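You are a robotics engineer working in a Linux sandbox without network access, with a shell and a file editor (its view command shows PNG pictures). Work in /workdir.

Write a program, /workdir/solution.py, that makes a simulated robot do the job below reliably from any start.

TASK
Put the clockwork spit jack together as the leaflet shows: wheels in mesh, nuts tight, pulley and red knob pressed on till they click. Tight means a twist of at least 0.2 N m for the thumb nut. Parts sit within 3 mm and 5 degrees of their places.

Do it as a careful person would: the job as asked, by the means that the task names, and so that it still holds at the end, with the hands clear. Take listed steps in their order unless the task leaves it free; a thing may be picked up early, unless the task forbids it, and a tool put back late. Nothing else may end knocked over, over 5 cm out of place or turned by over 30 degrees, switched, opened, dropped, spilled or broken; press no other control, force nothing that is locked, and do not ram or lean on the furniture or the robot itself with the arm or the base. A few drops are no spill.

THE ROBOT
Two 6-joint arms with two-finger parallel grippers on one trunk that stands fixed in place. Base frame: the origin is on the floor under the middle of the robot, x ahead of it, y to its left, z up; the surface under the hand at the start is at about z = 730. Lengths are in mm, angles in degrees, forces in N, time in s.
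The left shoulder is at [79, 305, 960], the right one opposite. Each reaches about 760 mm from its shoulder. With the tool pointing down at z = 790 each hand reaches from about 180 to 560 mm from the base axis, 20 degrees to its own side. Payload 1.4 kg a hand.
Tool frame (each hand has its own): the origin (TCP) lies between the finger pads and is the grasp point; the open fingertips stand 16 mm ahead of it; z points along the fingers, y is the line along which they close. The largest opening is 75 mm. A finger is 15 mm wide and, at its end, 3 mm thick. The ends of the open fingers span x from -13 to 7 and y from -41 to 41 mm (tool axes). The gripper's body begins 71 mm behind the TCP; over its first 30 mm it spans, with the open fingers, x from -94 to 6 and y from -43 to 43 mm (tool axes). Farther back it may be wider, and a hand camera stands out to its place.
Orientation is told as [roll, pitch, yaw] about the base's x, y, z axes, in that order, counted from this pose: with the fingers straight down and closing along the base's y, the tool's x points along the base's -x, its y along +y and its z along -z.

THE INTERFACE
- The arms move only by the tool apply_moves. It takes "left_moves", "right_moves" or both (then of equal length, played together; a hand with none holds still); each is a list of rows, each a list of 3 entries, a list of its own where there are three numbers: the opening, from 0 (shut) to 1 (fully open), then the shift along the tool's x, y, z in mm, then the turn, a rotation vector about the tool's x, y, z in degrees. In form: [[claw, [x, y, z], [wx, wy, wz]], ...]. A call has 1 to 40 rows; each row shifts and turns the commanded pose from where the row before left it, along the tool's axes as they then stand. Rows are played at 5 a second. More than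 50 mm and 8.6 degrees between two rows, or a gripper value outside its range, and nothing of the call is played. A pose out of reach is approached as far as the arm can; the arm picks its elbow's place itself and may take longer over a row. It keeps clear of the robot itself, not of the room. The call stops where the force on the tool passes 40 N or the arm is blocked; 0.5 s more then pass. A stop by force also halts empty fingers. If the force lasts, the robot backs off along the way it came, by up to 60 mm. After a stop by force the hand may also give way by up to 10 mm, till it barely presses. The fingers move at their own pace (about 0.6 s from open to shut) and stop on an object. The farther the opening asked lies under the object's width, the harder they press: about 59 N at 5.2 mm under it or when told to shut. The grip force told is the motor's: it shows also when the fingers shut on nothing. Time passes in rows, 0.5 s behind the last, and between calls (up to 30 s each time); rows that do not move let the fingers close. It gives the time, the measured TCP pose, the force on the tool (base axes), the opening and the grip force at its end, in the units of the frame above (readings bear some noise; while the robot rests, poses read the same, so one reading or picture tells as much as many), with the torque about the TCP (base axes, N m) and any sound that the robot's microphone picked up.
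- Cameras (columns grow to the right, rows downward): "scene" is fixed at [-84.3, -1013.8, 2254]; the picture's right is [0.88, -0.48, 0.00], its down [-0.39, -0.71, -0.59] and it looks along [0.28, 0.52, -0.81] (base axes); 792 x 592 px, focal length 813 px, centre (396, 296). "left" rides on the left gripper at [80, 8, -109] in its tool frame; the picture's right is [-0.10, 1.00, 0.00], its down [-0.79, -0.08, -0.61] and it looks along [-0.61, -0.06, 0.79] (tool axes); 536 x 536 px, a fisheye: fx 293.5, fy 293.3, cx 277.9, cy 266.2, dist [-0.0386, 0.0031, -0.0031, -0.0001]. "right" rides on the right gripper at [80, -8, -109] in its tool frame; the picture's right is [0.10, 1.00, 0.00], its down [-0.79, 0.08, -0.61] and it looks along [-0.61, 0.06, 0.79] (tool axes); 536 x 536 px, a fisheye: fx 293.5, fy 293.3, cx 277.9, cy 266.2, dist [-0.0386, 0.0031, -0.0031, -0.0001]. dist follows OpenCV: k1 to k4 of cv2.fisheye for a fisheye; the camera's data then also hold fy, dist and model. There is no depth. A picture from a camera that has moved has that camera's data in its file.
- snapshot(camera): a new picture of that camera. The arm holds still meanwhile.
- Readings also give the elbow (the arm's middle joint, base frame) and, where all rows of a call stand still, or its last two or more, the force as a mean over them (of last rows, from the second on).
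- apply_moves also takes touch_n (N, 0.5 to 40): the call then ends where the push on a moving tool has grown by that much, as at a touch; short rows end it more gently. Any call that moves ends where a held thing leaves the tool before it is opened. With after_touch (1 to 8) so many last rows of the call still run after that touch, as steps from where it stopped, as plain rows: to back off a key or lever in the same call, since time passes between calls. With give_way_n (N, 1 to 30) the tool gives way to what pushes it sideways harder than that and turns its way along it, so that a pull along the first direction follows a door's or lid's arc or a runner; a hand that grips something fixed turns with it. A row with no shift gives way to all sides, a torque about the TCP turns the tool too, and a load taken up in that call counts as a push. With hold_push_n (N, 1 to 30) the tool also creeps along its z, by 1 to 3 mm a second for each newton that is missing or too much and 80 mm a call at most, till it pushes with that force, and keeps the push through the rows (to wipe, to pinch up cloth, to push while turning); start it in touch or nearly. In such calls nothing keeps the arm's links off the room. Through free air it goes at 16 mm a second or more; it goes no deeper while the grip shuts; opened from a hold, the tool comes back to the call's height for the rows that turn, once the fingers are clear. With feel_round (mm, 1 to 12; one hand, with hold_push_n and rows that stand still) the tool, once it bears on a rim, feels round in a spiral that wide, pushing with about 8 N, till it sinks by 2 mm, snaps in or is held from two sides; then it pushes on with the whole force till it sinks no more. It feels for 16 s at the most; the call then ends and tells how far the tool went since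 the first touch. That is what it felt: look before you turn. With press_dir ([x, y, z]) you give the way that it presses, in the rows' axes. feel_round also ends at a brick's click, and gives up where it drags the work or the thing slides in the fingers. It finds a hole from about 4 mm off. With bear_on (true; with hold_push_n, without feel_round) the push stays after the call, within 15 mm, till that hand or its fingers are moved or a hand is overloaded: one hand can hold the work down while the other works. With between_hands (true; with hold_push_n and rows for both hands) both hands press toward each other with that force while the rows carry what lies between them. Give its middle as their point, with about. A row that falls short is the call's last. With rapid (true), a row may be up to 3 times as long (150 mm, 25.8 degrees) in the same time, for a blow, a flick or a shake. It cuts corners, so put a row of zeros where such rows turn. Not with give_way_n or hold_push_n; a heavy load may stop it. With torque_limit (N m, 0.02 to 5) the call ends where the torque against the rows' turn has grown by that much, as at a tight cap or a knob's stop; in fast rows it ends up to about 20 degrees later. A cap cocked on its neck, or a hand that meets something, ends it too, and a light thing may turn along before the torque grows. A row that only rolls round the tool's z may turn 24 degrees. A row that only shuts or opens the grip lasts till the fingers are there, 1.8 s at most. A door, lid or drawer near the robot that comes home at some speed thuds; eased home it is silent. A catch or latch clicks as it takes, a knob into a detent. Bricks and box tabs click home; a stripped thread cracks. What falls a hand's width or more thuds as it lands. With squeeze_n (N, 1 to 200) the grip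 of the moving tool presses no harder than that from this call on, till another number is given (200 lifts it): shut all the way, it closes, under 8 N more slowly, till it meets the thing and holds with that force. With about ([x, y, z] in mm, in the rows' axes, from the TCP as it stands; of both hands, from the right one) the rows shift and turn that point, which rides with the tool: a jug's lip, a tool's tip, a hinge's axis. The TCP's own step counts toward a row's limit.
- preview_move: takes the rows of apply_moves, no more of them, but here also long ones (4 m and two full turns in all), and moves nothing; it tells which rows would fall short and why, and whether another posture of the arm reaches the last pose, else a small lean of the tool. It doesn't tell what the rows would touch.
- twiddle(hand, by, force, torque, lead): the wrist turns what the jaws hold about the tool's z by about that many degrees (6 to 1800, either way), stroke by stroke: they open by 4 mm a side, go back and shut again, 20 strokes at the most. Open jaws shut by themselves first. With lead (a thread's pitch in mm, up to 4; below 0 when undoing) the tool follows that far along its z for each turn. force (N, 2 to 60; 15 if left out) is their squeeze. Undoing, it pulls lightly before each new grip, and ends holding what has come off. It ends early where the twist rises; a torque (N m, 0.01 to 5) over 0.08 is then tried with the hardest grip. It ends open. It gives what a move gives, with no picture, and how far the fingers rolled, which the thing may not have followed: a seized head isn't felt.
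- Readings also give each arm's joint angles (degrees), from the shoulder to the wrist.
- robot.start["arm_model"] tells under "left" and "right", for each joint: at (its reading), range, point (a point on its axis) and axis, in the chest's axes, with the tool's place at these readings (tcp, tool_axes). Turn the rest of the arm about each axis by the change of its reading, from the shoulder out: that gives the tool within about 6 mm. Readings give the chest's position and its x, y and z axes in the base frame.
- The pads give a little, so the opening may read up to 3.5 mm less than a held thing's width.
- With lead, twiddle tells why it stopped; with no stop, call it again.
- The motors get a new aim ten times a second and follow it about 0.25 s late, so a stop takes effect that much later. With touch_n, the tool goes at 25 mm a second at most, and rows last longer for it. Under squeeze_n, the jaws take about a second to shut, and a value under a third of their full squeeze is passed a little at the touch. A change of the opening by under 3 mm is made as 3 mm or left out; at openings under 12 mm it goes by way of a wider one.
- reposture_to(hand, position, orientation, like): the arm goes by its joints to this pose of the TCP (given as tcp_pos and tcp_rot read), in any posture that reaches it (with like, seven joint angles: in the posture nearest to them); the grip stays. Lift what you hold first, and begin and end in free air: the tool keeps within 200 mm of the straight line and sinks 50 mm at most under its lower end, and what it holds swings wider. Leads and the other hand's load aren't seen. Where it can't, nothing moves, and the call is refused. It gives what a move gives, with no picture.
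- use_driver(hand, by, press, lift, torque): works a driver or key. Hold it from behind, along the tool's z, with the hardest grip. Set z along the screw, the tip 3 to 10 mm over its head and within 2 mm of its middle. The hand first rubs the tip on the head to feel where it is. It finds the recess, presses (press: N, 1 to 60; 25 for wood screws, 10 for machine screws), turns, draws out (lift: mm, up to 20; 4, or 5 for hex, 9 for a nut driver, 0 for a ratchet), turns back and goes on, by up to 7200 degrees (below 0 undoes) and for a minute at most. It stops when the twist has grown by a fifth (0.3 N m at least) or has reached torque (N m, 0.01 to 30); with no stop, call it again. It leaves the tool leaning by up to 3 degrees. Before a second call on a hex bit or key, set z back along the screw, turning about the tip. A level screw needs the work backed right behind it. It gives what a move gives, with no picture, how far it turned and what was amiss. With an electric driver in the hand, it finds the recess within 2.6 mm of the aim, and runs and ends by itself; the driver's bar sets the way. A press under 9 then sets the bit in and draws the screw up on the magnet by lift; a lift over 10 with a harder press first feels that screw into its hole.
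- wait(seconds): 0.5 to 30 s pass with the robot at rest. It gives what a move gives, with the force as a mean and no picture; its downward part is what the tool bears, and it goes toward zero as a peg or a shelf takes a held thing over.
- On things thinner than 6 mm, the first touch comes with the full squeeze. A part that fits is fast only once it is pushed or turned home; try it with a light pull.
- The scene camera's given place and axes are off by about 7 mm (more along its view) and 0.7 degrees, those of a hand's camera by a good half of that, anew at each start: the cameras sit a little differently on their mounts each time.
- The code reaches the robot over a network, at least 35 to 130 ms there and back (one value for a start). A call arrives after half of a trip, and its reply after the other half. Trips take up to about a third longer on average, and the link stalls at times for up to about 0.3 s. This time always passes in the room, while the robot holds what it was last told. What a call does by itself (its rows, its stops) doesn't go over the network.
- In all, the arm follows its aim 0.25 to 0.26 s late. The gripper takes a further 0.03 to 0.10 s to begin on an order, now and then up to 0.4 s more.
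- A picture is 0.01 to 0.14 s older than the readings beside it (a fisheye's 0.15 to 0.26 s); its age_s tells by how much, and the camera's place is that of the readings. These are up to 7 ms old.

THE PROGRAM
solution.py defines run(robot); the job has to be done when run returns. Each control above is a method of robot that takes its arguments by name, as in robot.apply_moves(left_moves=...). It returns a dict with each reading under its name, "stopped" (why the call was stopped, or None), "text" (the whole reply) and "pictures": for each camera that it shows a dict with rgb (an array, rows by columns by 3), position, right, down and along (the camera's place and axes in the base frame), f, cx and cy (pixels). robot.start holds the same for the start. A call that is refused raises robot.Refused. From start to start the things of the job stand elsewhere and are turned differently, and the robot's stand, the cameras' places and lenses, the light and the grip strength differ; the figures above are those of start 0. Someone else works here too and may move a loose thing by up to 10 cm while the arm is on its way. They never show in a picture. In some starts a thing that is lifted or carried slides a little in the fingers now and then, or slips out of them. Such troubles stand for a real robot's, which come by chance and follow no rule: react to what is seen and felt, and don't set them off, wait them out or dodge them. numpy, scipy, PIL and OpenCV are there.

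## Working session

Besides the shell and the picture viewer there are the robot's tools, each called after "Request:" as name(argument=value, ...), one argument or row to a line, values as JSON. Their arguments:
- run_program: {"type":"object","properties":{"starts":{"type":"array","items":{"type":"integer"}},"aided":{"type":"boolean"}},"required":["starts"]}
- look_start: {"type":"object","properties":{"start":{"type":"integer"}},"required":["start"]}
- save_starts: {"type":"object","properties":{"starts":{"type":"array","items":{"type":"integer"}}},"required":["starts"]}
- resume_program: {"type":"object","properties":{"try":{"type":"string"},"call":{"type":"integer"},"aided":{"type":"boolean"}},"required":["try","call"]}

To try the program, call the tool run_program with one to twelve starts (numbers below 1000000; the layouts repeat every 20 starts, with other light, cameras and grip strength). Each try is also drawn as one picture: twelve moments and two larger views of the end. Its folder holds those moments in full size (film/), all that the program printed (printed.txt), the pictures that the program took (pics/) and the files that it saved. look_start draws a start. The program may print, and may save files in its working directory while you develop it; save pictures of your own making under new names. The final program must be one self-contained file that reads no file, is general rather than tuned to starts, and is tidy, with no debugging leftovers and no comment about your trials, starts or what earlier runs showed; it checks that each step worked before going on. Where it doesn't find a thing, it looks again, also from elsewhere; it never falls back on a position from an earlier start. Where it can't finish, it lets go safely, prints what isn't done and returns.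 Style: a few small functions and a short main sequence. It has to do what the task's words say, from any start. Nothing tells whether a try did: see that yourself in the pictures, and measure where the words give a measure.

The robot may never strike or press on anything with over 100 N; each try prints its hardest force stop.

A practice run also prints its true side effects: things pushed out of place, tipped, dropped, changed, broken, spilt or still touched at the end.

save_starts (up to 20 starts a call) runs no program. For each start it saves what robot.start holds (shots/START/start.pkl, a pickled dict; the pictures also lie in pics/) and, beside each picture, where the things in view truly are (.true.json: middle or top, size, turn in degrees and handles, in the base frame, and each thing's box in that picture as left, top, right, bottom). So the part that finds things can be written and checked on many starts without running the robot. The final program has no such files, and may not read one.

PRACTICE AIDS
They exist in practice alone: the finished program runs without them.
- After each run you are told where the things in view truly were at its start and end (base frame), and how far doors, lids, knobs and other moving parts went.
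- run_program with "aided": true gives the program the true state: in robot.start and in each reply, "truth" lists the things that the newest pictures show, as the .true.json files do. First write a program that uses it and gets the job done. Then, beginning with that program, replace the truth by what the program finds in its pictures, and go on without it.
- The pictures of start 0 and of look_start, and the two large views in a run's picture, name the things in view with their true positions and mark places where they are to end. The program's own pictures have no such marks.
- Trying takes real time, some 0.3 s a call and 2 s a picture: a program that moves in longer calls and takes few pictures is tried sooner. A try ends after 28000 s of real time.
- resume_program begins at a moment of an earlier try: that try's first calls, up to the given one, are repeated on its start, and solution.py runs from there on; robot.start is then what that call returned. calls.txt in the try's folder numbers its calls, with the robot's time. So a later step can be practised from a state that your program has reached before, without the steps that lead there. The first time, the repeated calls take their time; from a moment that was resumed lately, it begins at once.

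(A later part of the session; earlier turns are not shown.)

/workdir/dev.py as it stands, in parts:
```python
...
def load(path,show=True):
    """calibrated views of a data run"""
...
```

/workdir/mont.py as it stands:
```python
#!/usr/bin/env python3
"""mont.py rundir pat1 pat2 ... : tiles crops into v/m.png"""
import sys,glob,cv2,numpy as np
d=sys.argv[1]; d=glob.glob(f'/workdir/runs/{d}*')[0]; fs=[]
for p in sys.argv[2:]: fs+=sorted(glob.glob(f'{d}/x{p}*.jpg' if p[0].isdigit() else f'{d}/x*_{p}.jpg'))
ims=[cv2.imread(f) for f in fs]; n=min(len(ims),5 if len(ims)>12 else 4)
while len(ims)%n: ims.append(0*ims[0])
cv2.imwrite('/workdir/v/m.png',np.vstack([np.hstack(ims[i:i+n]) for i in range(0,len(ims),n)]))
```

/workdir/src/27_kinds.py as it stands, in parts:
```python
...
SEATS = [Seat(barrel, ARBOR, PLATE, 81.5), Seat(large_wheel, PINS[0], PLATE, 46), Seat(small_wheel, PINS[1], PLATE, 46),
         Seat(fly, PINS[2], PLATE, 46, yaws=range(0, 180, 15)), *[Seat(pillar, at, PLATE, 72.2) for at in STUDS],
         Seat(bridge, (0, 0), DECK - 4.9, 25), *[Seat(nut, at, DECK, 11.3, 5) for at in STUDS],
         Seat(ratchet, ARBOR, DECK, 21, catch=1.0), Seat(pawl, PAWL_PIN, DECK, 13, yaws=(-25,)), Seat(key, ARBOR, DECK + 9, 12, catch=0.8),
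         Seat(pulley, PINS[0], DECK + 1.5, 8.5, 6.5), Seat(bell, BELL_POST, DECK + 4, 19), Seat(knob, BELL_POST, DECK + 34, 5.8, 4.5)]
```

View /workdir/v/m.png

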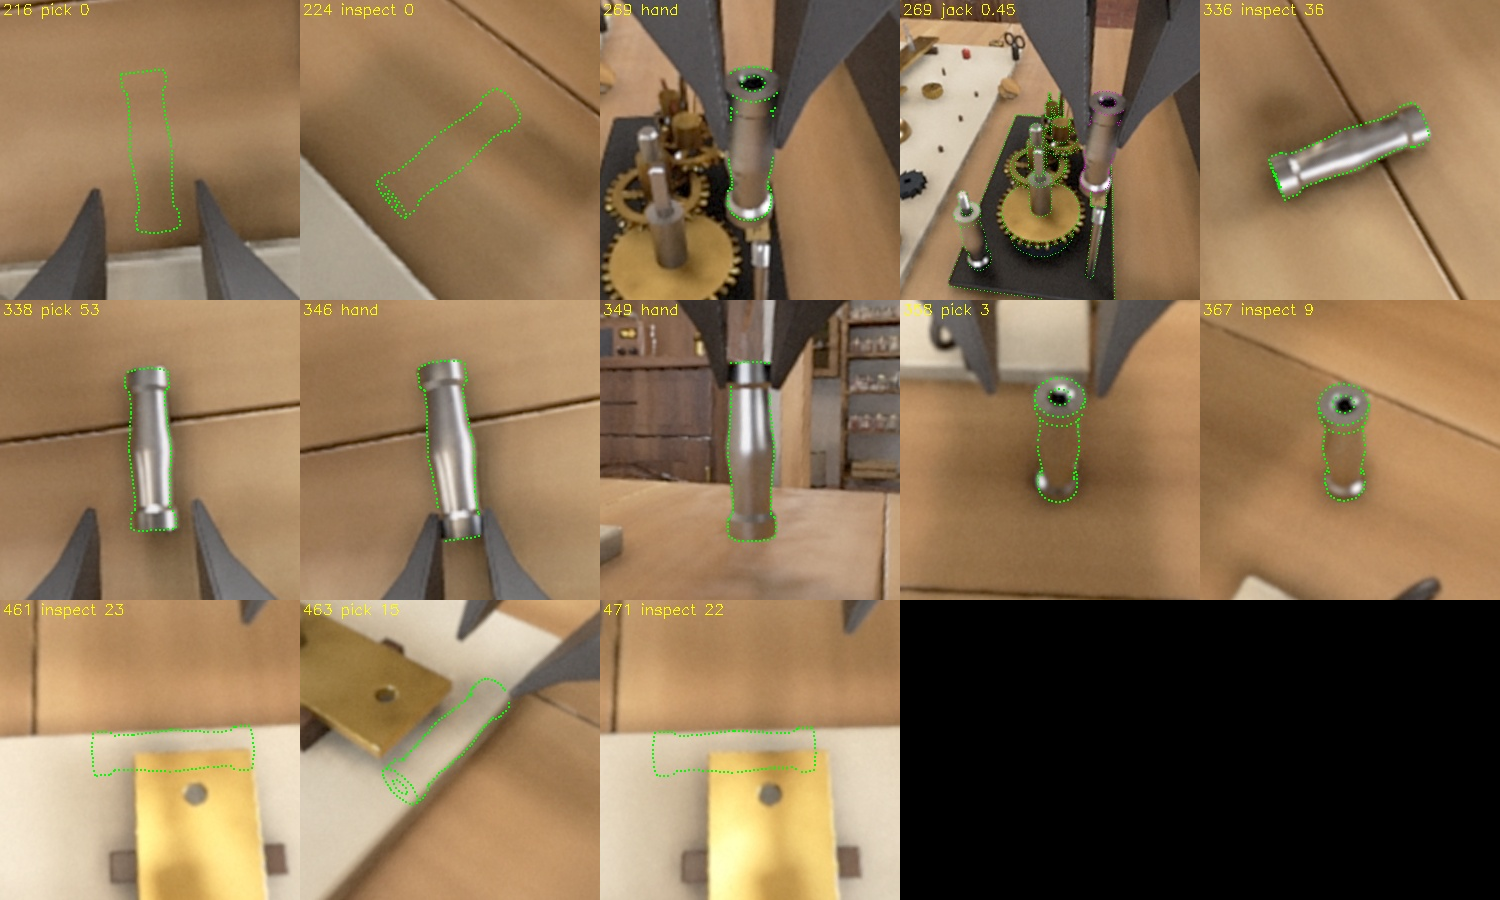

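```bash
cd /workdir && python3 mont.py 031_start17 0876 0885 094 101 102 103 104 108 109 114 115 116; awk -F'[][]' '$2>=872' runs/031_start17/log.txt | grep "##" | grep -vE "slide|## at |next" | cut -c1-160 | head -130
```

```text
[872] ## jack 0.47 [-1.2 -0.2  0.7 -0.   0.3 -0. ]
[872] ## height pawl 1 [(0.38, 0.5), (0.34, 1.9), (0.22, 6.2), (0.24, 9.0), (0.24, 12.1)] [-0.1  0.2  0.5 -0.  -0.   0.5]
[872] ## ===== s13 clock 1938.2 cpu 107 MB 414 22:10
[872] ## plan key 0 cost 1.6 0.3 1
[876] ## approach key right 88 [7.5 5.3 0.1 0.1 0.  3.9] 4.6 [-1.3  0.  43.9] [ 0.2  0.  -1. ]
[876] ## TROUBLE the key isn't where it was
[886] ## inspect key 79 ((0.8801125023705959, 0.41191753388402735), 0)
[886] ## plan key 0 cost 1.5 0.3 1
[888] ## approach key right 106 [-0.5 -0.2 -0.1  0.   0.  -0.5] 4.6 [-1.3  0.  43.9] [ 0.2  0.  -1. ]
[896] ## in hand (56, array([-0.2,  0. ,  0.1, -0.2, -0.5, -0.1])) (56, array([-0.3,  0. ,  0.3, -0.2, -0.7, -0.2])) 
[898] ## in hand (25, array([-0.6,  0.2,  0.1, -0.1, -0.6,  0.4])) (25, array([-0.9,  0.2,  0.3, -0.2, -1. ,  0. ])) 
[898] ## jack 0.52 [-1.   1.9  1.6 -0.2 -0.  -0.1]
[902] ## tap [0. 0.] 0.0 [-1.  -2.   0.2] [-0.6 -2.2  3.2] 0.0
[904] ## tap [0. 0.] 0.1 [1.3 2.6 0.1] [-0.7  0.   4.3] 0.0
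[906] ## tap [0. 0.] 0.1 [ 2.1  3.  -0.2] [0.4 2.9 3.6] 0.0
[910] ## tap [0. 0.] 0.0 [1.3 1.3 0.1] [-0.2  0.   3.7] 0.0
[912] ## tap [0. 0.] 0.0 [1.  2.9 0. ] [-0.1 -0.5  4.3] 0.0
[916] ## tap [0. 0.] 0.0 [1.1 2.3 0.1] [0.7 0.  5. ] 0.0
[921] ## tap [0. 0.] 0.0 [-0.1  0.6 -8.6] [-0.7  0.2  1.4] 3093.59
[922] ## end [ 0.1  0.9 -0.  -0.1  0.  -0. ]
[926] ## jack 0.52 [-0.4  0.5  2.  -0.   0.1  0. ]
[926] ## height key 1 [(0.38, -0.3), (0.38, 1.0), (0.33, 5.4), (0.27, 8.5), (0.26, 11.4)] [-0.3 -0.1 -0.3 -0.1  0.2  0.7]
[926] ## ===== s14 clock 2046.5 cpu 110 MB 414 22:11
[935] ## inspect pulley 62 ((0.7915536732084862, 0.978486470454167), 34)
[935] ## plan pulley 34 cost 1.5 0.7 1
[938] ## approach pulley right 102 [ 2.8 -0.5 -0.2  0.5  0.8  0.6] 30.2 [-1.3  0.  18.9] [ 0.2  0.  -1. ]
[945] ## in hand (15, array([-0.2, -0. ,  0.2, -0.1, -0.1,  0. ])) (27, array([ -0.2,  -0.1,   9.2,   0.1, -11.1,   0. ])) SLID
[948] ## in hand (34, array([ 0.1, -0.3,  0.1,  0.1, -0.7, -0.1])) (81, array([ -2. ,  -0.5,  -9.9,   0. , -24.4,  -0.2])) SLID
[948] ## jack 0.49 [0.4 1.7 1.8 0.2 0.1 0.1]
[953] ## tap [0. 0.] 0.0 [-0.3 -1.3  1.6] [ 2.8 -0.9  4. ] 0.0
[957] ## tap [-0.5  1. ] 1.4 [0.3 1.2 2.7] [ 1.4 -2.4  3.2] 0.0
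[960] ## tap [-1.5  0.5] 2.0 [-1.5  1.4  3.4] [-0.8 -1.   2.8] 0.0
[964] ## tap [-2.  0.] 2.5 [-0.2  1.   2.6] [2.2 0.2 4.4] 0.0
[967] ## tap [-2.5 -0.5] 2.5 [-2.1  0.6  3.6] [2.1 0.3 3.9] 0.0
[971] ## tap [-2.5 -1. ] 2.8 [-1.7 -0.4  3.1] [-1.  -0.6  2.1] 0.0
[975] ## tap [ 1.5 -0.5] 2.8 [2.3 0.5 1.2] [ 0.8 -1.5  3.9] 0.0
[979] ## tap [-2.  3.] 2.6 [-1.6  3.4  4.2] [-0.2  0.   3.1] 0.0
[983] ## tap [-4.  1.] 2.8 [-4.1  1.7  5.2] [ 1.6 -1.7  5.5] 0.0
[986] ## tap [-3.  -1.5] 3.0 [-0.  -0.1  2.5] [0.  0.4 2.4] 0.0
[990] ## tap [-3.  -1.5] 2.9 [-0.5 -0.6  2.2] [ 2.6 -0.7  5. ] 0.0
[993] ## tap [-3.5 -1.5] 2.8 [-2.6 -0.7  3.4] [ 0.6 -1.   4. ] 0.0
[995] ## tap [1. 3.] 2.9 [1.4 4.5 3.8] [ 0.8 -0.1  3.6] 0.0
[999] ## tap [ 1.5 -2. ] 3.0 [ 1.4 -1.9 -3.8] [ 1.2 -0.6  1.6] 591.93
[1000] ## press 6 [ 2.  -2.4  3.4] [1.8 0.9 8.3]
[1001] ## press 9 [ 2.4 -2.4  3.1] [ 0.3 -0.6  9.6]
[1002] ## press 12 [ 2.6 -2.7  3. ] [-1.3  0.  12.4]
[1003] ## press 15 [ 2.9 -2.9  2.5] [-3.4 -1.  16.1]
[1004] ## press 18 [ 2.8 -2.9  1.6] [-2.3  0.6 19.3]
[1005] ## press 21 [ 2.  -2.7 -1.1] [-0.7  0.3 21.2]
[1006] ## press 24 [ 1.3 -3.4 -2.2] [-1.   0.4 27.3]
[1007] ## press 27 [ 0.4 -4.1 -3.3] [-0.5  0.6 28.9]
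[1008] ## press 30 [ 0.4 -4.6 -5. ] [ 0.2 -0.6 30.2]
[1008] ## TROUBLE the pulley doesn't click
[1011] ## in hand (12, array([-0.3, -0.3, -0.3,  0.1, -0.6, -0.1])) (14, array([  1.1,  -0.5,   3.1,   0.1, -13.3,  -0.2])) 
[1014] ## down [ 2.3  0.  -3.3 -0.1  0.   0.1] [-2.8  0.   4.9]
[1025] ## inspect pulley 89 ((3.152994904631153, 14.913426155240334), 0)
[1025] ## plan pulley 0 cost 1.6 0.7 1
[1028] ## approach pulley right 55 [ 2.8  0.4 -0.1 -0.   0.  -0. ] 30.2 [-1.3  0.  18.9] [ 0.2  0.  -1. ]
[1038] ## in hand (23, array([-0.9,  0.1, -0.5,  0.1, -0.6,  0. ])) (20, array([-0.7,  0. , -0.9, -0. , -1.5,  0.1])) 
[1041] ## in hand (37, array([-0. , -0.2, -0. ,  0.2, -0.4, -0.1])) (39, array([-0.1, -0.1, -0. ,  0.2, -0.9, -0. ])) 
[1041] ## jack 0.53 [ 0.1 -0.4  1.9  0.   0.1  0.1]
[1045] ## tap [0. 0.] 0.0 [-2.3 -1.2 -0.8] [-2.4 -1.4  5.5] 0.01
[1050] ## tap [0.  0.5] -0.6 [-0.4 -0.2 -8.3] [1.1 0.2 4. ] 3242.23
[1051] ## press 6 [-1.1  0.3 -0.3] [-1.4 -1.2  6.9]
[1052] ## press 9 [-1.2  0.1 -0.8] [-1.2 -1.  11.7]
[1053] ## press 12 [-1.5 -0.3 -1.5] [ 0.3  0.3 14.2]
[1054] ## press 15 [-1.6 -0.5 -2.7] [-1.1 -0.9 16.3]
[1054] ## end [-1.6 -0.5 -2.7 -0.1 -0.1  0.2]
[1058] ## jack 0.47 [-0.2 -0.   1.6  0.   0.1  0.1]
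[1058] ## height pulley 1 [(0.66, -0.4), (0.63, 0.1), (0.1, 5.4), (0.14, 9.7), (0.23, 12.2)] [-0.3  0.1 -0.4 -0.2  0.1 -0.3]
[1058] ## ===== s15 clock 2277.8 cpu 117 MB 414 22:14
[1058] ## plan bell 0 cost 1.6 0.4 1
[1061] ## approach bell left 172 [ 0.1 -0.5  0.1  0.   0.  -0. ] 15.8 [-1.3  0.  38.4] [ 0.2  0.  -1. ]
[1066] ## in hand (169, array([-0.1,  0. , -0.1,  0. ,  0.9, -0. ])) (164, array([-0.1,  0. , -0. ,  0. ,  1.3, -0. ])) 
[1068] ## in hand (106, array([-0. ,  0.1, -0.1, -0.1, -0.2,  0. ])) (107, array([ 0. ,  0.1, -0.2, -0.1, -0.2,  0. ])) 
[1068] ## jack 0.6 [-0.3 -2.   0.5 -0.1 -0.  -0.1]
[1072] ## tap [0. 0.] -0.0 [-0.1  2.2 -0.7] [1.  0.8 5. ] 0.01
[1077] ## tap [ 0.  -0.5] -0.6 [ -0.3  -0.8 -10.3] [ 1.1 -1.6  0.1] 21265.13
[1078] ## end [-0.  -0.7 -0.5 -0.  -0.1 -0.1]
[1082] ## jack 0.57 [-0.5 -1.1  1.  -0.2 -0.1 -0.2]
[1082] ## height bell 1 [(0.42, -0.5), (0.34, 0.5), (0.11, 5.8), (0.14, 9.5), (0.15, 11.3)] [ 0.3  0.6 -0.5  0.   0.1 -0.1]
[1082] ## ===== s16 clock 2321.1 cpu 119 MB 425 22:14
[1082] ## plan red knob 0 cost 1.8 0.8 1
[1084] ## approach red knob left 68 [-0.4 -3.3 -0.  -0.  -0.  -0. ] 13.2 [-1.3  0.  18.9] [ 0.2  0.  -1. ]
[1092] ## in hand (44, array([-0., -0.,  0.,  0., -0.,  0.])) (43, array([-0. , -0. ,  0.1,  0. , -0.2,  0. ])) 
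[1094] ## in hand (37, array([ 0., -0., -0.,  0., -0.,  0.])) (32, array([-0.6, -0.1,  0.4,  0. , -2.9,  0. ])) 
[1094] ## jack 0.5 [-0.3 -0.5 -0.5 -0.2  0.1 -0.2]
[1097] ## tap [0. 0.] 0.0 [ 0.2 -0.7 -4.1] [ 0.8 -0.4  5.5] 2.18
[1100] ## tap [ 0.  -0.5] -0.9 [-0.3 -0.5 -4.6] [ 0.1 -0.8  6.8] 2.25
[1105] ## tap [ 0.  -0.5] -1.2 [-0.  -0.5 -4.2] [-0.3  0.8  6.5] 1.88
[1108] ## tap [ 0.  -0.5] -1.3 [ 0.6 -0.9 -4.2] [ 1.  -0.5  5.5] 1.45
[1111] ## tap [ 0.  -0.5] -1.6 [ 0.6 -1.2 -4.2] [ 0.7 -0.6  8.9] 1.09
[1114] ## tap [ 0.  -0.5] -1.9 [ 0.6 -0.8 -4.5] [ 0.3 -1.7  7.7] 0.96
[1118] ## tap [ 0.5 -0.5] -2.1 [ 0.8 -0.6 -4.3] [0.4 0.5 7.6] 0.81
[1121] ## tap [ 0.5 -0.5] -2.3 [ 0.8 -0.7 -4.2] [ 0.6 -0.1  7.6] 0.68
[1124] ## tap [ 0.5 -0.5] -2.4 [ 0.8 -0.6 -4.2] [-0.7  1.4  6.4] 0.58
[1126] ## tap [ 0.5 -0.5] -2.6 [ 0.9 -0.7 -4. ] [ 0.9 -0.3  6.3] 0.48
[1129] ## tap [ 0.5 -0.5] -2.8 [ 0.4 -0.9 -4.2] [ 0.1 -0.9  6.1] 0.42
[1133] ## tap [ 0.5 -0.5] -2.9 [ 0.8 -0.6 -4.3] [-0.7 -0.7  6.3] 0.37
[1137] ## tap [ 0.5 -0.5] -3.0 [ 0.7 -0.6 -3.7] [-0.1 -0.7  3.8] 0.31
[1139] ## tap [ 0.5 -0.5] -3.1 [ 0.3 -0.3 -4. ] [ 1.1 -0.5  4. ] 0.27
[1142] ## tap [ 0.5 -0.5] -3.2 [ 0.7 -0.3 -4. ] [-0.6  0.4  4.5] 0.23
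[1142] ## TROUBLE the red knob doesn't find its peg
[1146] ## in hand (22, array([-0.1,  0.1,  0.1, -0. , -0.1, -0. ])) (22, array([-1.2, -0. ,  0.9,  0. , -4.6, -0. ])) 
[1148] ## down [-2.6  0.   0.   0.   0.9 -0.1] [-1.4  0.9  8.3]
[1160] ## inspect red knob 21 ((2.671992283734769, 0.010141844337118398), 0)
[1160] ## plan red knob 0 cost 1.6 0.6 1
[1163] ## approach red knob left 30 [ 1.8 -0.1 -0.  -0.  -0.  -0. ] 13.2 [-1.3  0.  18.9] [ 0.2  0.  -1. ]
[1171] ## in hand (27, array([-1. , -0. , -0. ,  0. , -0.2,  0. ])) (24, array([-2.9, -0.1,  3.1,  0.1,  1.4,  0. ])) 
[1174] ## in hand (28, array([ 0.2,  0.1, -0. , -0. ,  0.1,  0. ])) (23, array([-0.7, -0.1,  0.7,  0. , -3.1,  0. ])) 
[1174] ## jack 0.54 [ 0.3 -0.4  0.8 -0.3 -0.1  0.1]
[1177] ## tap [0. 0.] 0.0 [-0.2 -0.3 -5.1] [-0.2  0.9  3.9] 4.17
[1178] ## press 6 [-0.4 -0.1  0.3] [0.3 0.1 5.6]
[1179] ## press 9 [-0.3 -0.1  0.1] [ 1.5 -2.   9.1]
[1180] ## press 12 [-0.6  0.2 -0.7] [ 0.4  0.8 11.3]
[1181] ## press 15 [-0.4  0.9 -2. ] [-1.7  1.6 17.9]
[1181] ## end [-0.4  0.9 -2.   0.2 -0.1 -0.1]
[1185] ## jack 0.56 [-0.4 -0.1  0.8 -0.1 -0.1 -0.1]
[1185] ## height red knob 1 [(0.76, -0.0), (0.73, 0.9), (0.18, 5.8), (0.19, 9.7), (0.2, 11.2)] [ 0.4  0.3 -0.  -0.   0.1  0.1]
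[1186] ## ===== finished 2500.6 124 22:17
```

View /workdir/v/m.png

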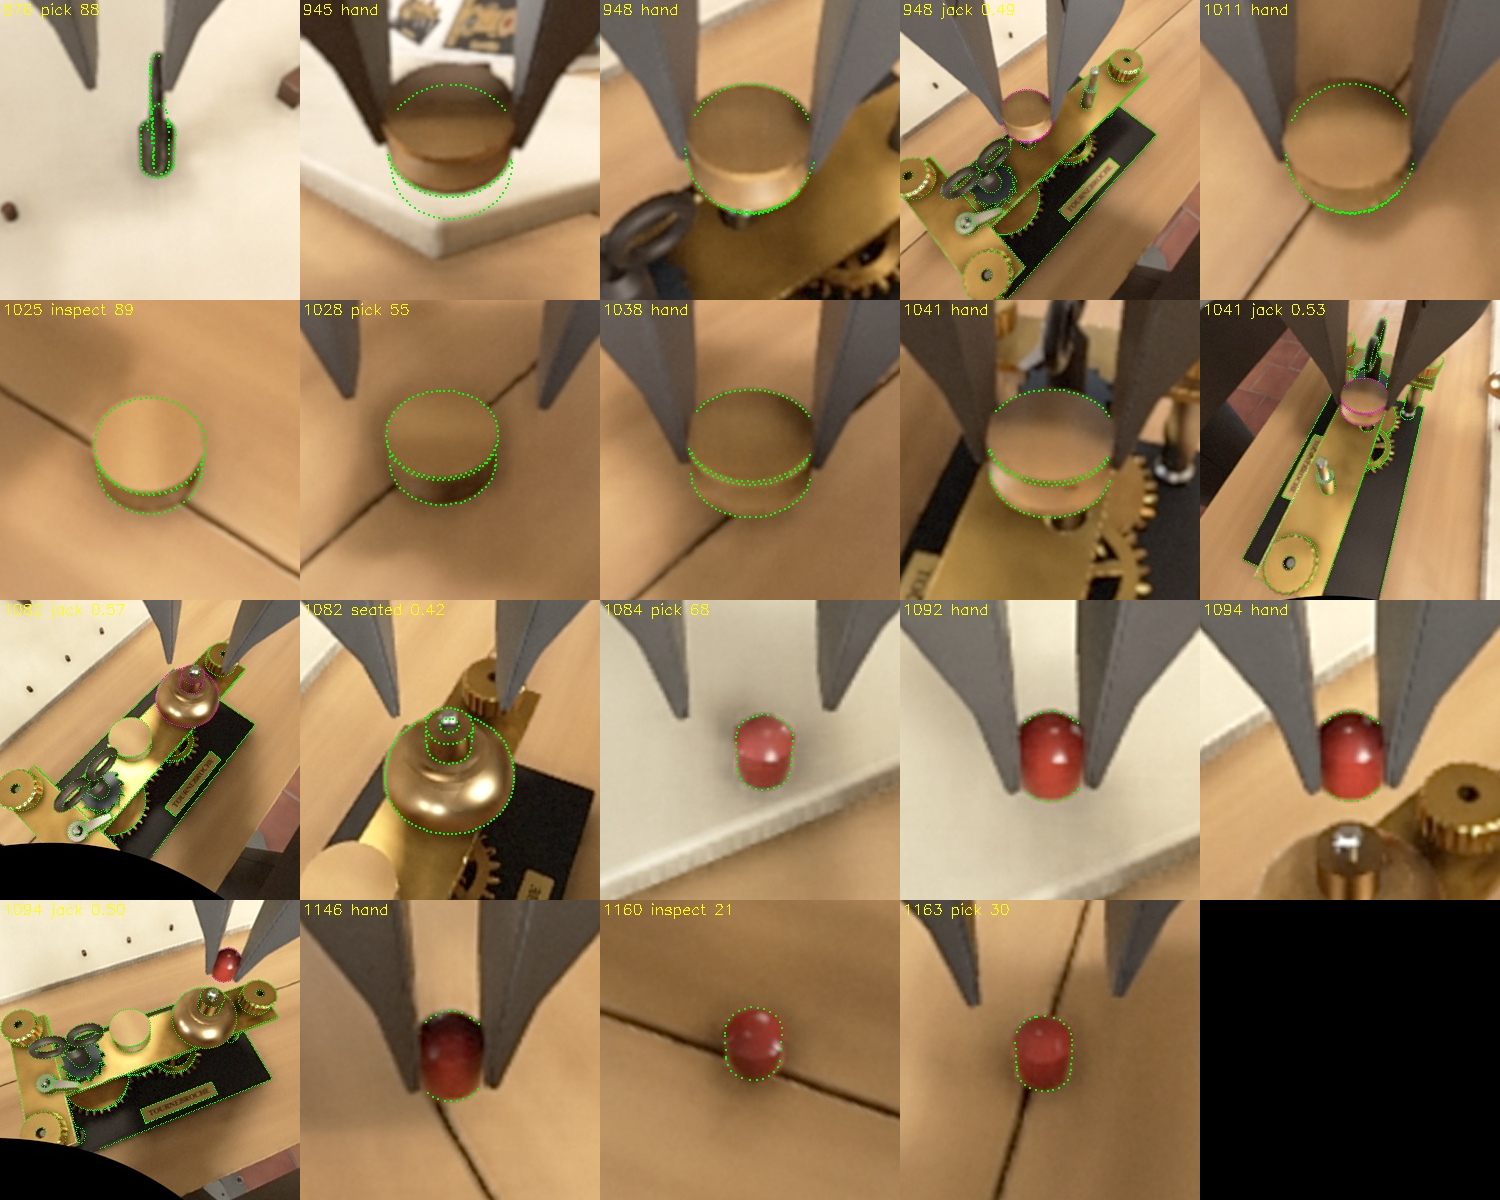

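```bash
cd /workdir && cat > st.py <<'E'
#!/usr/bin/env python3
"""st.py runprefix... : per part statistics from logs"""
import sys,glob,re,numpy as np,collections
D=collections.defaultdict(list)
def nums(s): return [float(x) for x in re.findall(r'-?\d+\.?\d*(?:e-?\d+)?',s)]
for d in sorted(d for p in sys.argv[1:] for d in glob.glob(f'runs/{p}*')):
    part=None; taps=[]; sl=0
    for l in open(d+'/log.txt'):
        m=re.match(r'\[(\d+)\] ## (\w+) ?(.*)',l)
        if not m: continue
        n,k,r=m.groups()
        if k=='plan': part=re.match(r'[a-z ]+',r).group().strip(); taps=[]; sl=0; hand=[]
        if k=='in': 
            v=nums(r); hand.append(v)
        if k=='tap': taps.append(nums(r))
        if k=='slide': sl+=1
        if k=='end':
            rim=[t[5] for t in taps[:-1]]
            D[part].append(f"{d.split('start')[1]}:t{len(taps)} r{np.median(rim) if rim else np.nan:.1f} in({taps[-1][3]:.0f},{taps[-1][4]:.0f},{taps[-1][5]:.1f}) s{sl} e{nums(r)[2]:.1f} h"+'/'.join(f'{h[0]:.0f}' for h in hand))
        if k=='height':
            v=nums(r); D[part][-1]+=f' H{int(v[0])}:{max(v[1:11:2]):.2f},{v[13]:.1f}'
for p,v in D.items(): print(p.upper(),' | '.join(v))
E
python3 st.py 031; grep -h "in hand" runs/031*/log.txt | python3 -c "
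import sys,re,numpy as np
A=np.array([[float(x) for x in re.findall(r'-?\d+\.?\d*',l.split('hand')[1])] for l in sys.stdin]); print(len(A)); print(np.percentile(np.abs(A[:,1:7]),[50,90,99],0))"
```

```text
SPRING BARREL 1:t1 rnan in(-1,1,-10.3) s6 e-1.0 h120/72 H1:0.25,-0.1 H4:0.43,0.8 | 13:t1 rnan in(-0,0,-9.9) s6 e-0.7 h139/74 H1:0.30,0.5 H4:0.40,0.9 | 17:t1 rnan in(0,0,-8.6) s6 e-0.5 h130/75 H1:0.42,0.1 | 6:t2 r-0.2 in(0,0,-9.9) s6 e-0.9 h123/83 H1:0.37,0.1 | 9:t1 rnan in(0,0,-9.6) s6 e-0.6 h154/77 H1:0.33,1.1
LARGE WHEEL 1:t2 r0.5 in(0,-0,-7.4) s3 e0.5 h81/27 H1:0.39,-0.5 | 13:t1 rnan in(-0,-0,-9.7) s5 e0.0 h109/24 H1:0.36,0.1 | 17:t1 rnan in(-0,-0,-9.5) s3 e-0.0 h124/42 H1:0.45,-0.1 | 6:t1 rnan in(0,-0,-9.1) s4 e-0.2 h81/60 H1:0.50,-0.2 | 9:t1 rnan in(0,-0,-9.1) s3 e-0.5 h53/31 H1:0.40,0.1
SMALL WHEEL 1:t1 rnan in(-0,-0,-8.7) s3 e0.8 h46/11 H1:0.32,0.6 | 13:t1 rnan in(-1,-0,-9.5) s4 e0.1 h58/29 H1:0.38,1.1 | 17:t1 rnan in(-1,-0,-8.6) s3 e0.8 h68/26 H1:0.35,0.5 | 6:t3 r0.8 in(-0,-0,-9.9) s3 e0.7 h37/20 H1:0.36,0.4 | 9:t1 rnan in(0,-0,-9.2) s3 e-0.2 h71/22 H1:0.35,0.7
FLY 1:t3 r-0.9 in(-1,0,-9.1) s3 e-0.9 h48/14 H1:0.28,1.3 H4:0.27,-0.4 | 13:t1 rnan in(-0,-1,-8.8) s3 e-1.5 h76/8 H1:0.28,0.2 H4:0.27,0.5 | 17:t1 rnan in(0,0,-8.4) s3 e-0.5 h55/6 H1:0.30,0.2 H4:0.26,-0.5 | 6:t1 rnan in(0,-0,-10.3) s5 e-1.3 h42/11 H1:0.30,1.4 | 9:t4 r-0.1 in(0,-0,-9.9) s3 e-0.0 h62/9 H1:0.32,1.3
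PILLAR 1:t1 rnan in(-0,-0,-9.1) s5 e-0.8 h57/33 H1:0.36,-0.1 | 1:t4 r-0.7 in(0,-0,-8.2) s5 e-0.8 h26/1 H1:0.41,0.1 | 1:t1 rnan in(-0,0,-10.8) s5 e-1.8 h14/20 H1:0.42,0.0 | 13:t1 rnan in(0,-1,-8.6) s5 e-1.3 h85/24 H1:0.31,0.1 | 13:t1 rnan in(0,0,-8.0) s5 e-1.1 h71/17 H1:0.33,4.1 H4:0.35,0.0 | 13:t1 rnan in(0,-1,-9.4) s5 e-0.9 h36/37 H1:0.33,-0.4 | 17:t1 rnan in(-1,-0,-11.5) s5 e-0.1 h43/34 H1:0.44,-0.2 | 17:t1 rnan in(-0,1,-11.0) s5 e-0.3 h57/22 H1:0.40,-0.1 | 17:t1 rnan in(-0,0,-8.4) s5 e0.1 h62/32 H1:0.47,-0.2 | 6:t1 rnan in(0,-1,-8.9) s5 e-2.4 h46/23 H1:0.49,-0.2 | 6:t1 rnan in(-0,0,-8.9) s5 e-1.1 h41/6 H1:0.39,0.2 | 6:t1 rnan in(-0,-0,-8.4) s5 e-1.1 h39/35 H1:0.47,-0.5 | 9:t2 r-0.1 in(1,1,-9.8) s5 e-0.1 h55/41 H1:0.33,-0.2 | 9:t10 r-1.8 in(-0,-5,-11.5) s7 e-1.8 h50/23 H1:0.34,-0.3
BRIDGE 1:t1 rnan in(-2,-2,-8.3) s4 e-0.2 h267/235 H1:0.44,-0.2 | 13:t1 rnan in(-0,-1,-10.4) s4 e0.1 h317/205 H1:0.53,1.9 H4:0.45,-0.0 | 17:t1 rnan in(-2,-2,-8.5) s4 e-0.7 h282/254 H1:0.44,-0.4 | 6:t1 rnan in(-1,-0,-9.4) s4 e1.2 h291/188 H1:0.52,2.6 H4:0.44,0.1
THUMB NUT 1:t1 rnan in(1,-1,-7.1) s0 e4.2 h57/56 H1:0.51,-0.5 H1:0.40,-1.6 | 1:t4 r-0.6 in(-1,-0,-5.6) s0 e5.7 h68/79 H1:0.56,-0.9 H1:0.36,-0.6 | 1:t3 r-2.3 in(0,1,-7.6) s0 e3.7 h90/40 H1:0.42,-1.0 H1:0.43,-0.9 | 13:t1 rnan in(1,-0,-6.9) s0 e4.4 h64/62 H1:0.49,-0.6 H1:0.40,-1.2 | 13:t1 rnan in(0,-0,-5.5) s0 e5.8 h21/30 H1:0.36,-0.1 H1:0.34,-1.3 | 13:t1 rnan in(0,0,-6.9) s0 e4.4 h72/58 H1:0.39,-0.5 H1:0.47,-0.9 | 17:t2 r-0.6 in(1,-1,-5.9) s0 e5.4 h61/40 H1:0.42,0.0 H1:0.43,-1.4 | 17:t2 r-0.1 in(-0,1,-4.9) s0 e6.4 h46/54 H1:0.41,-0.5 H1:0.35,-0.6 | 17:t2 r-2.6 in(1,1,-7.7) s0 e3.6 h77/43 H1:0.30,-0.9 H1:0.47,-0.7 | 6:t1 rnan in(0,-0,-5.8) s0 e5.5 h71/59 H1:0.49,-1.1 H1:0.48,-0.9 | 6:t2 r-1.1 in(-0,-1,-6.4) s0 e4.9 h53/61 H1:0.51,-0.4 H1:0.44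,0.4 | 6:t1 rnan in(0,1,-6.6) s0 e4.7 h77/46 H1:0.36,-0.9 H1:0.48,-1.4
RATCHET 1:t2 r-0.2 in(-1,0,-10.6) s1 e0.0 h43/26 H1:0.36,0.1 | 13:t1 rnan in(0,0,-10.9) s1 e-0.5 h36/18 H1:0.27,-0.3 H4:0.35,-0.0 | 17:t1 rnan in(0,-0,-10.1) s1 e-0.0 h46/17 H1:0.31,0.2 | 6:t1 rnan in(-0,-0,-9.0) s1 e-1.0 h42/19 H1:0.30,-0.2 H4:0.45,0.2
PAWL 1:t2 r-1.1 in(1,2,-10.8) s1 e-0.9 h23/4 H1:0.39,0.3 | 13:t1 rnan in(1,0,-9.9) s1 e0.4 h10/2 H1:0.38,-0.1 | 17:t2 r0.1 in(0,0,-9.8) s1 e0.8 h32/9 H1:0.38,0.5 | 6:t2 r0.2 in(0,0,-11.0) s1 e0.4 h9/8 H1:0.55,-0.3
KEY 1:t3 r-1.2 in(0,0,-9.7) s1 e-1.7 h49/18 H1:0.43,-0.6 | 13:t7 r-1.6 in(-1,0,-13.0) s1 e-1.4 h35/25 H1:0.41,-0.7 | 17:t7 r0.1 in(-0,1,-8.6) s1 e-0.0 h56/25 H1:0.38,-0.3 | 6:t1 rnan in(-0,-0,-9.1) s1 e-0.8 h53/26 H1:0.42,1.5
PULLEY 1:t1 rnan in(-1,0,-8.8) s0 e-3.6 h86/23 H1:0.69,-0.9 | 13:t1 rnan in(0,1,-7.2) s0 e-2.9 h79/51 H1:0.74,-0.4 | 17:t2 r-0.8 in(-0,-0,-8.3) s0 e-2.7 h23/37 H1:0.66,-0.4 | 6:t1 rnan in(0,0,-7.8) s0 e-2.7 h81/44 H1:0.70,-0.4
BELL 1:t1 rnan in(0,-0,-9.3) s1 e-1.1 h135/51 H1:0.38,-0.4 | 13:t1 rnan in(1,1,-10.7) s1 e-1.3 h166/91 H1:0.49,-1.1 | 17:t2 r-0.7 in(-0,-1,-10.3) s1 e-0.5 h169/106 H1:0.42,-0.5 | 6:t1 rnan in(-0,1,-10.7) s1 e-0.9 h112/133 H1:0.43,-0.3
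RED KNOB 1:t1 rnan in(1,1,-6.0) s0 e-2.0 h32/23 H1:0.78,0.5 | 13:t13 r-6.2 in(1,3,-6.3) s0 e-2.2 h23/10 H1:0.69,1.7 | 17:t1 rnan in(-0,-0,-5.1) s0 e-2.0 h27/28 H1:0.76,-0.0 | 6:t4 r-1.4 in(1,2,-6.1) s0 e-2.6 h37/21 H1:0.69,0.4
172
[[0.2   0.1   0.2   0.1   0.2   0.1  ]
 [0.8   0.3   0.59  0.3   0.9   0.4  ]
 [1.929 0.8   1.129 0.8   2.158 0.829]]
```

```bash
cd /workdir && for s in 1 6 13 17; do echo "-- $s"; grep -E "tighten|height thumb" runs/031_start$s/log.txt | cut -c1-200; done;  awk -F'[][]' '$2>=681 && $2<=940' runs/031_start1/log.txt | grep "##" | grep -E "stroke|tap|plan" | cut -c1-150 | awk 'NR%2==1' | head -50
```

```text
-- 1
[415] ## height thumb nut 1 [(0.51, -0.5), (0.43, 0.1), (0.12, 6.7), (0.17, 8.9), (0.14, 12.0)] [-0.1 -0.3 -0.5  0.   0.1  0.1]
[486] ## tighten [0.06, -0.01, 0.04, 0.05, 0.04, 0.08, 0.05, 0.03, 0.01, 0.04, 0.04, 0.02, 0.08, 0.06, 0.05, 0.03, 0.05, 0.03, 0.05, 0.02]
[535] ## tighten [0.06, 0.21, 0.2, 0.15, 0.28, 0.27, 0.18, 0.27, 0.25, 0.23, 0.17, 0.16, 0.2, 0.22, 0.16, 0.21, 0.13, 0.27, 0.53]
[550] ## tighten [0.19, 0.14, 0.34, 0.55]
[554] ## height thumb nut 1 [(0.4, -1.6), (0.21, 0.9), (0.13, 5.6), (0.07, 9.3), (0.18, 12.2)] [ 0.3 -0.5 -1.6 -0.   0.1  0.2]
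[585] ## height thumb nut 1 [(0.56, -0.9), (0.31, 0.6), (0.14, 6.4), (0.18, 8.8), (0.19, 11.4)] [-0.1 -0.2 -0.9 -0.2 -0.4 -0.1]
[677] ## tighten [0.31, 0.24, 0.33, 0.36, 0.42, 0.58]
[681] ## height thumb nut 1 [(0.36, -0.6), (0.26, 0.4), (0.13, 6.1), (0.1, 9.3), (0.2, 12.4)] [-0.2 -0.2 -0.6 -0.  -0.1 -0.3]
[712] ## height thumb nut 1 [(0.42, -1.0), (0.16, 1.6), (0.15, 6.2), (0.24, 9.7), (0.26, 11.0)] [ 0.1 -0.2 -1.  -0.4  0.1 -0.3]
[773] ## tighten [0.05, 0.08, 0.06, 0.04, 0.04, 0.09, 0.06, 0.07, 0.06, 0.03, 0.07, 0.04, 0.05, 0.04, 0.06, 0.05, 0.03, 0.05, 0.06, 0.03]
[810] ## tighten [0.07, 0.04, 0.05, 0.05, 0.03, 0.07, 0.03, 0.05, 0.08, 0.05, 0.05, 0.02, 0.08, 0.07, 0.1, 0.08, 0.05, 0.07, 0.05, 0.04]
[846] ## tighten [0.04, 0.05, 0.02, 0.04, 0.06, 0.07, 0.05, 0.02, 0.01, 0.04, 0.09, 0.04, 0.04, -0.0, 0.03, 0.03, 0.09, 0.06, 0.05, 0.11]
[885] ## tighten [0.06, 0.02, 0.09, 0.02, 0.06, 0.06, 0.02, 0.0, 0.07, 0.08, 0.04, 0.06, 0.04, 0.01, 0.05, 0.04, -0.03, 0.08, 0.05, 0.07]
[916] ## tighten [0.07, 0.04, 0.08, 0.07, 0.07, 0.07, 0.1, 0.08, 0.1, 0.11, 0.18, 0.15, 0.24, 0.41, 0.36, 0.2, 0.18, 0.13, 0.2, 0.18]
[936] ## tighten [0.22, 0.19, 0.33, 0.49]
[940] ## height thumb nut 1 [(0.43, -0.9), (0.33, 1.2), (0.18, 6.1), (0.18, 8.7), (0.2, 12.5)] [-0.3 -0.1 -0.9 -0.2 -0.1  0.2]
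-- 6
[386] ## height thumb nut 1 [(0.49, -1.1), (0.4, -0.1), (0.17, 6.8), (0.13, 8.9), (0.17, 11.6)] [-0.1 -0.6 -1.1  0.3  0.3  0.3]
[420] ## tighten [0.09, 0.02, 0.04, 0.04, 0.09, 0.07, 0.06, 0.09, 0.08, 0.01, 0.06, 0.07, 0.08, 0.05, 0.11, 0.07, 0.05, 0.06, 0.05, 0.04]
[497] ## tighten [0.16, 0.32, 0.51]
[501] ## height thumb nut 1 [(0.48, -0.9), (0.24, 0.7), (0.17, 6.1), (0.17, 8.4), (0.11, 11.5)] [-0.1 -0.8 -0.9  0.2 -0.1  0.1]
[524] ## height thumb nut 1 [(0.51, -0.4), (0.49, 0.5), (0.13, 6.9), (0.17, 9.3), (0.22, 12.0)] [-0.2 -0.1 -0.4  0.3 -0.2  0.1]
[621] ## tighten [0.26, 0.31, 0.46]
[644] ## tighten [0.2, 0.41, 0.55]
[648] ## height thumb nut 1 [(0.42, -0.8), (0.44, 0.4), (0.12, 5.4), (0.09, 9.1), (0.12, 11.7)] [-0.8 -0.6  0.4  0.  -0.2  0. ]
[670] ## height thumb nut 1 [(0.36, -0.9), (0.26, 1.0), (0.14, 6.5), (0.17, 10.1), (0.17, 11.5)] [-0.2 -0.2 -0.9 -0.4 -0.  -0.1]
[736] ## tighten [0.06, 0.07, -0.02, 0.07, 0.08, 0.01, 0.08, 0.05, 0.03, -0.0, 0.03, 0.09, 0.07, 0.05, 0.05, 0.03, 0.06, 0.08, 0.04, 0.03]
[778] ## tighten [0.34, 0.39, 0.45]
[782] ## height thumb nut 1 [(0.48, -1.4), (0.27, 1.8), (0.15, 5.7), (0.11, 8.6), (0.17, 12.3)] [-0.4  0.2 -1.4 -0.3 -0.1  0.1]
-- 13
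[351] ## height thumb nut 1 [(0.49, -0.6), (0.38, 0.0), (0.13, 7.3), (0.19, 8.7), (0.18, 12.4)] [-0.3  0.1 -0.6  0.  -0.  -0.7]
[424] ## tighten [0.04, 0.05, 0.02, 0.03, 0.04, 0.06, 0.03, 0.06, 0.02, 0.04, 0.02, 0.04, 0.03, 0.03, 0.05, 0.05, 0.05, 0.02, 0.05, 0.05]
[458] ## tighten [0.16, 0.19, 0.27, 0.27, 0.17, 0.14, 0.14, 0.15, 0.17, 0.16, 0.2, 0.26, 0.45]
[476] ## tighten [0.28, 0.36, 0.63]
[480] ## height thumb nut 1 [(0.4, -1.2), (0.25, 0.2), (0.12, 5.6), (0.12, 9.4), (0.15, 12.4)] [-0.2 -0.2 -1.2 -0.2 -0.1 -0.4]
[512] ## height thumb nut 1 [(0.36, -0.1), (0.27, 1.2), (0.14, 7.0), (0.21, 9.1), (0.16, 12.3)] [-0.  -0.  -0.1  0.   0.2 -0.3]
[641] ## tighten [0.06, 0.04, 0.04, 0.08, 0.09, 0.05, 0.05, 0.04, 0.08, 0.04, 0.06, 0.06, 0.03, 0.04, 0.06, 0.03, 0.07, 0.02, 0.05, 0.04]
[659] ## tighten [0.19, 0.24, 0.13, 0.13, 0.19, 0.16, 0.23, 0.47]
[673] ## tighten [0.36, 0.5]
[677] ## height thumb nut 1 [(0.34, -1.3), (0.25, 0.8), (0.09, 6.1), (0.08, 9.2), (0.12, 12.4)] [-0.6 -0.1 -1.3 -0.2 -0.1  0.1]
[708] ## height thumb nut 1 [(0.39, -0.5), (0.38, 0.5), (0.17, 6.7), (0.14, 8.9), (0.24, 11.4)] [ 0.  -0.4 -0.5 -0.3  0.  -0.2]
[806] ## tighten [0.12, 0.18, 0.29, 0.32, 0.48]
[810] ## height thumb nut 1 [(0.47, -0.9), (0.31, 0.8), (0.17, 5.1), (0.24, 8.7), (0.19, 12.5)] [-0.1  0.1 -0.9 -0.1  0.1  0.1]
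-- 17
[404] ## height thumb nut 1 [(0.42, 0.0), (0.38, 0.9), (0.11, 6.6), (0.17, 9.0), (0.17, 11.9)] [-0.  -0.4  0.   0.1  0.2 -0.3]
[483] ## tighten [0.05, 0.06, -0.0, -0.0, 0.0, 0.01, 0.02, 0.07, 0.03, -0.02, 0.02, 0.03, 0.02, 0.02, 0.05, 0.04, 0.05, 0.06, 0.04, 0.03]
[509] ## tighten [0.4, 0.44]
[513] ## height thumb nut 1 [(0.43, -1.4), (0.22, 0.7), (0.21, 5.8), (0.16, 8.7), (0.15, 12.1)] [ 0.1 -0.6 -1.4 -0.1 -0.  -0.4]
[537] ## height thumb nut 1 [(0.41, -0.5), (0.31, 0.2), (0.11, 7.0), (0.18, 8.8), (0.08, 11.8)] [-0.3 -0.1 -0.5  0.1 -0.1  0.4]
[648] ## tighten [0.24, 0.25, 0.36, 0.37, 0.33, 0.2, 0.32, 0.33, 0.46]
[652] ## height thumb nut 1 [(0.35, -0.6), (0.23, 0.7), (0.05, 5.7), (0.09, 8.7), (0.1, 13.0)] [-0.  -0.4 -0.6 -0.  -0.   0. ]
[678] ## height thumb nut 1 [(0.3, -0.9), (0.18, 1.7), (0.11, 6.7), (0.06, 9.3), (0.16, 11.6)] [ 0.3 -0.4 -0.9 -0.3  0.3 -0.2]
[718] ## tighten [0.05, -0.0, 0.0, 0.03, 0.06, 0.04, 0.05, 0.06, 0.04, 0.03, 0.01, 0.04, 0.09, 0.08, 0.04, 0.05, 0.07, 0.06, 0.06, 0.07]
[793] ## tighten [0.06, 0.05, 0.03, 0.04, 0.07, 0.06, 0.05, 0.02, 0.05, 0.02, 0.02, 0.04, 0.05, 0.03, 0.05, 0.04, 0.03, 0.03, 0.03, 0.02]
[821] ## tighten [0.05, 0.06, 0.12, 0.09, 0.2, 0.13, 0.15, 0.17, 0.27, 0.15, 0.18, 0.34, 0.32, 0.48]
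[825] ## height thumb nut 1 [(0.47, -0.7), (0.41, 0.4), (0.18, 5.6), (0.24, 8.3), (0.16, 12.7)] [-0.3 -0.1 -0.7 -0.2 -0.1  0. ]
[681] ## plan thumb nut 0 cost 1.5 0.7 1
[703] ## tap [0. 1.] -1.3 [-1.9 -2.  -2.3] [ 0.5 -1.4  4.6] 0.11
[726] ## stroke 0 208 None [ 1.2  1.9 -1.2] [ 0.8 -2.2 -0.3] 0.04
[739] ## stroke 416 208 None [1.2 1.8 0.5] [ 0.3 -1.7  0.5] 0.08
[749] ## stroke 832 8 stopped in row 3 (left hand): the torque grew by the amount asked; the commanded pose is now the measured one [-0.7 -0.1  0.4] [
[785] ## stroke 1048 184 stopped in row 26 (left hand): the torque grew by the amount asked; the commanded pose is now the measured one [-0.8  1.4 -0.
[820] ## stroke 1440 40 stopped in row 7 (left hand): the torque grew by the amount asked; the commanded pose is now the measured one [-0.8  0.5 -1.5]
[856] ## stroke 1688 208 None [2.4 1.9 0.1] [ 0.6 -2.3  1. ] 0.05
[890] ## stroke 1912 16 stopped in row 3 (left hand): the torque grew by the amount asked; the commanded pose is now the measured one [0.3 0.3 0. ] [ 
[928] ## stroke 2128 8 stopped in row 3 (left hand): the torque grew by the amount asked; the commanded pose is now the measured one [1.4 0.6 0.5] [ 0
```

```bash
cd /workdir && sed -n 60,200p dev.py | grep -E "^def |^K|^class" ; cat dry.py | head -50; cat > ck.py <<'E'
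from dev import *
import types,io
say=lambda *a:print('##',*a); snap=lambda *a:None
import dev; dev.say=say; dev.snap=snap
class Upk(pickle.Unpickler):
    def persistent_load(s,k): return SEATS[k[1]] if isinstance(k,tuple) else None if k=='LOG' else getattr(dev,k)
def ck(run,name): return Upk(open(glob.glob(f'/workdir/runs/{run}*')[0]+f'/{name}.pk','rb')).load()[1]
E
ls runs/031_start0 runs/031_start0/pics | head -30; head -3 runs/031_start0/calls.txt
```

```text
class Fake:
def arms_of(start): return {s:Arm(Fake(start),s) for s in ('left','right')}
def gridim(im,u0,v0,sc,step=10,su=1,sv=1):
def load(path,show=True):
def truthW(st,F):
def partviews(runs=('009_start3','009_start13','008_start3','008_start13','008_start12','008_start8')):
def load2(path):
def calib2(path):
def rundir(n): return sorted(glob.glob(f'/workdir/runs/02[678]_start{n}'))[-1]
def truth_of(st,log):
def cached(n,redo=False):
def scene(n):
def say(*a): pass
def snap(*a): pass
def bench_of(n):
K={k.name:k for k in NAMES.values()}
def stock(n):
"""planner dry run on stored stock"""
from dev import *
import dev,time,sys
def dry(n):
    A,V,F,M,th=cached(n); B=Bench.__new__(Bench); B.arms=list(A.values()); B.mat=Thing(MAT_SHAPE,M); B.frame=Thing(FRAME,F,frame); B.known=(None,None); B.lost={}
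    B.things=[B.frame]+[Thing(K[k].shape,T,K[k]) for k,T in pickle.load(open(f'v/S{n}.pkl','rb')) if k!='frame']
    for t in B.things: t.T=raised(t.T,max(0,TABLE_TOP-carry(t.T,t.shape.corners)[:,2].min()))
    out=[]; t0=time.time()
    def fetch(choose,goal):
        txt=''
        for it in range(5):
            thing=choose(); tilt=round(angle_between(thing.T[:3,2],UP))
            arm,grasp,stops=plan(B,thing,goal)
            c=hardship(arm,B.relief(),[grasp],thing.T[None],25)[0,0]
            B.things.remove(thing); arm.thing,arm.held,arm.width=thing,inverse(grasp.T),grasp.width-1
            stop,end=next_stop(B,arm,stops); c2=hardship(arm,B.relief(),[grasp],end[None],stop.rise,stop.final)[0,0]
            txt+=f"T{tilt}{arm.side[0]}:{c:.0f}/{c2:.0f}{'^'*int(not stop.final and end[2,3]>790)} "
            arm.thing=None; thing.T=end if stop.final or not upright(end,thing.kind.lean+1) else level(end,carry(end,thing.shape.corners)[:,2].min()); B.things.append(thing)
            if stop is goal:
                if it or c+c2>5: out.append(thing.kind.name+' '+txt)
                return thing
        raise Stuck('no end '+txt)
    site=choose_site(B); out.append(f'site {site[:2,3]}')
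    try:
        while thing:=in_the_way(B,site):
            stops=list(rests(thing,free_spots(B,thing),False))
            aside=Stop(np.concatenate([s.poses for s in stops]),np.concatenate([s.extra for s in stops]),25,False)
            out.append('aside '+thing.kind.name); fetch(lambda:thing,aside)
        yaws = np.arange(0, 360, 15); poses = np.array([site @ pose(R=turn(UP, yaw)) for yaw in yaws])
        free = (B.relief(B.frame).room(poses, FRAME.skin(6.0)) > 4) | (yaws % 180 == 0)
        goal = Stop(poses[free], np.where(yaws % 180, 3 * REGRASP + np.abs(wrap(yaws, 180)) / 10, yaws / 90)[free], 45, False)
        for _ in range(3):
            if min(frame.apart(B.frame.T, T) @ np.array([1, 4]) for T in poses[::12]) > 40: fetch(lambda:B.frame,goal); out.append(f'yaw {heading(B.frame.T[:3,0]):.0f}')
    except Stuck as e: out.append('STUCK '+str(e)); B.frame.T=site
    for seat in SEATS:
        try:
            thing=fetch(lambda:part_for(B,seat),seat_stop(B,seat)); thing.seat=seat
            if seat.kind is nut:
                L=max(len(sweep(B,a,thing)) for a in B.arms)
                if L<20: out.append(f'sweep {L}')
        except Stuck as e:
            out.append('STUCK '+str(e))
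            for a in B.arms: a.thing=None
    print(n,f'{time.time()-t0:.0f}s',' | '.join(out),flush=True)
for n in map(int,sys.argv[1:]): dry(n)
runs/031_start0:
bring_frame.pk
calls.txt
film
film.png
log.txt
pics
printed.txt
solution.py
views.pk
x0098_inspect.jpg

runs/031_start0/pics:
000_left.json
000_left.png
000_right.json
000_right.png
000_scene.json
000_scene.png
005_left.json
005_left.png
007_left.json
007_left.png
012_right.json
012_right.png
014_right.json
014_right.png
020_left.json
020_left.png
023_left.json
1 5.2 s apply_moves
2 11.0 s apply_moves
3 11.1 s snapshot
```

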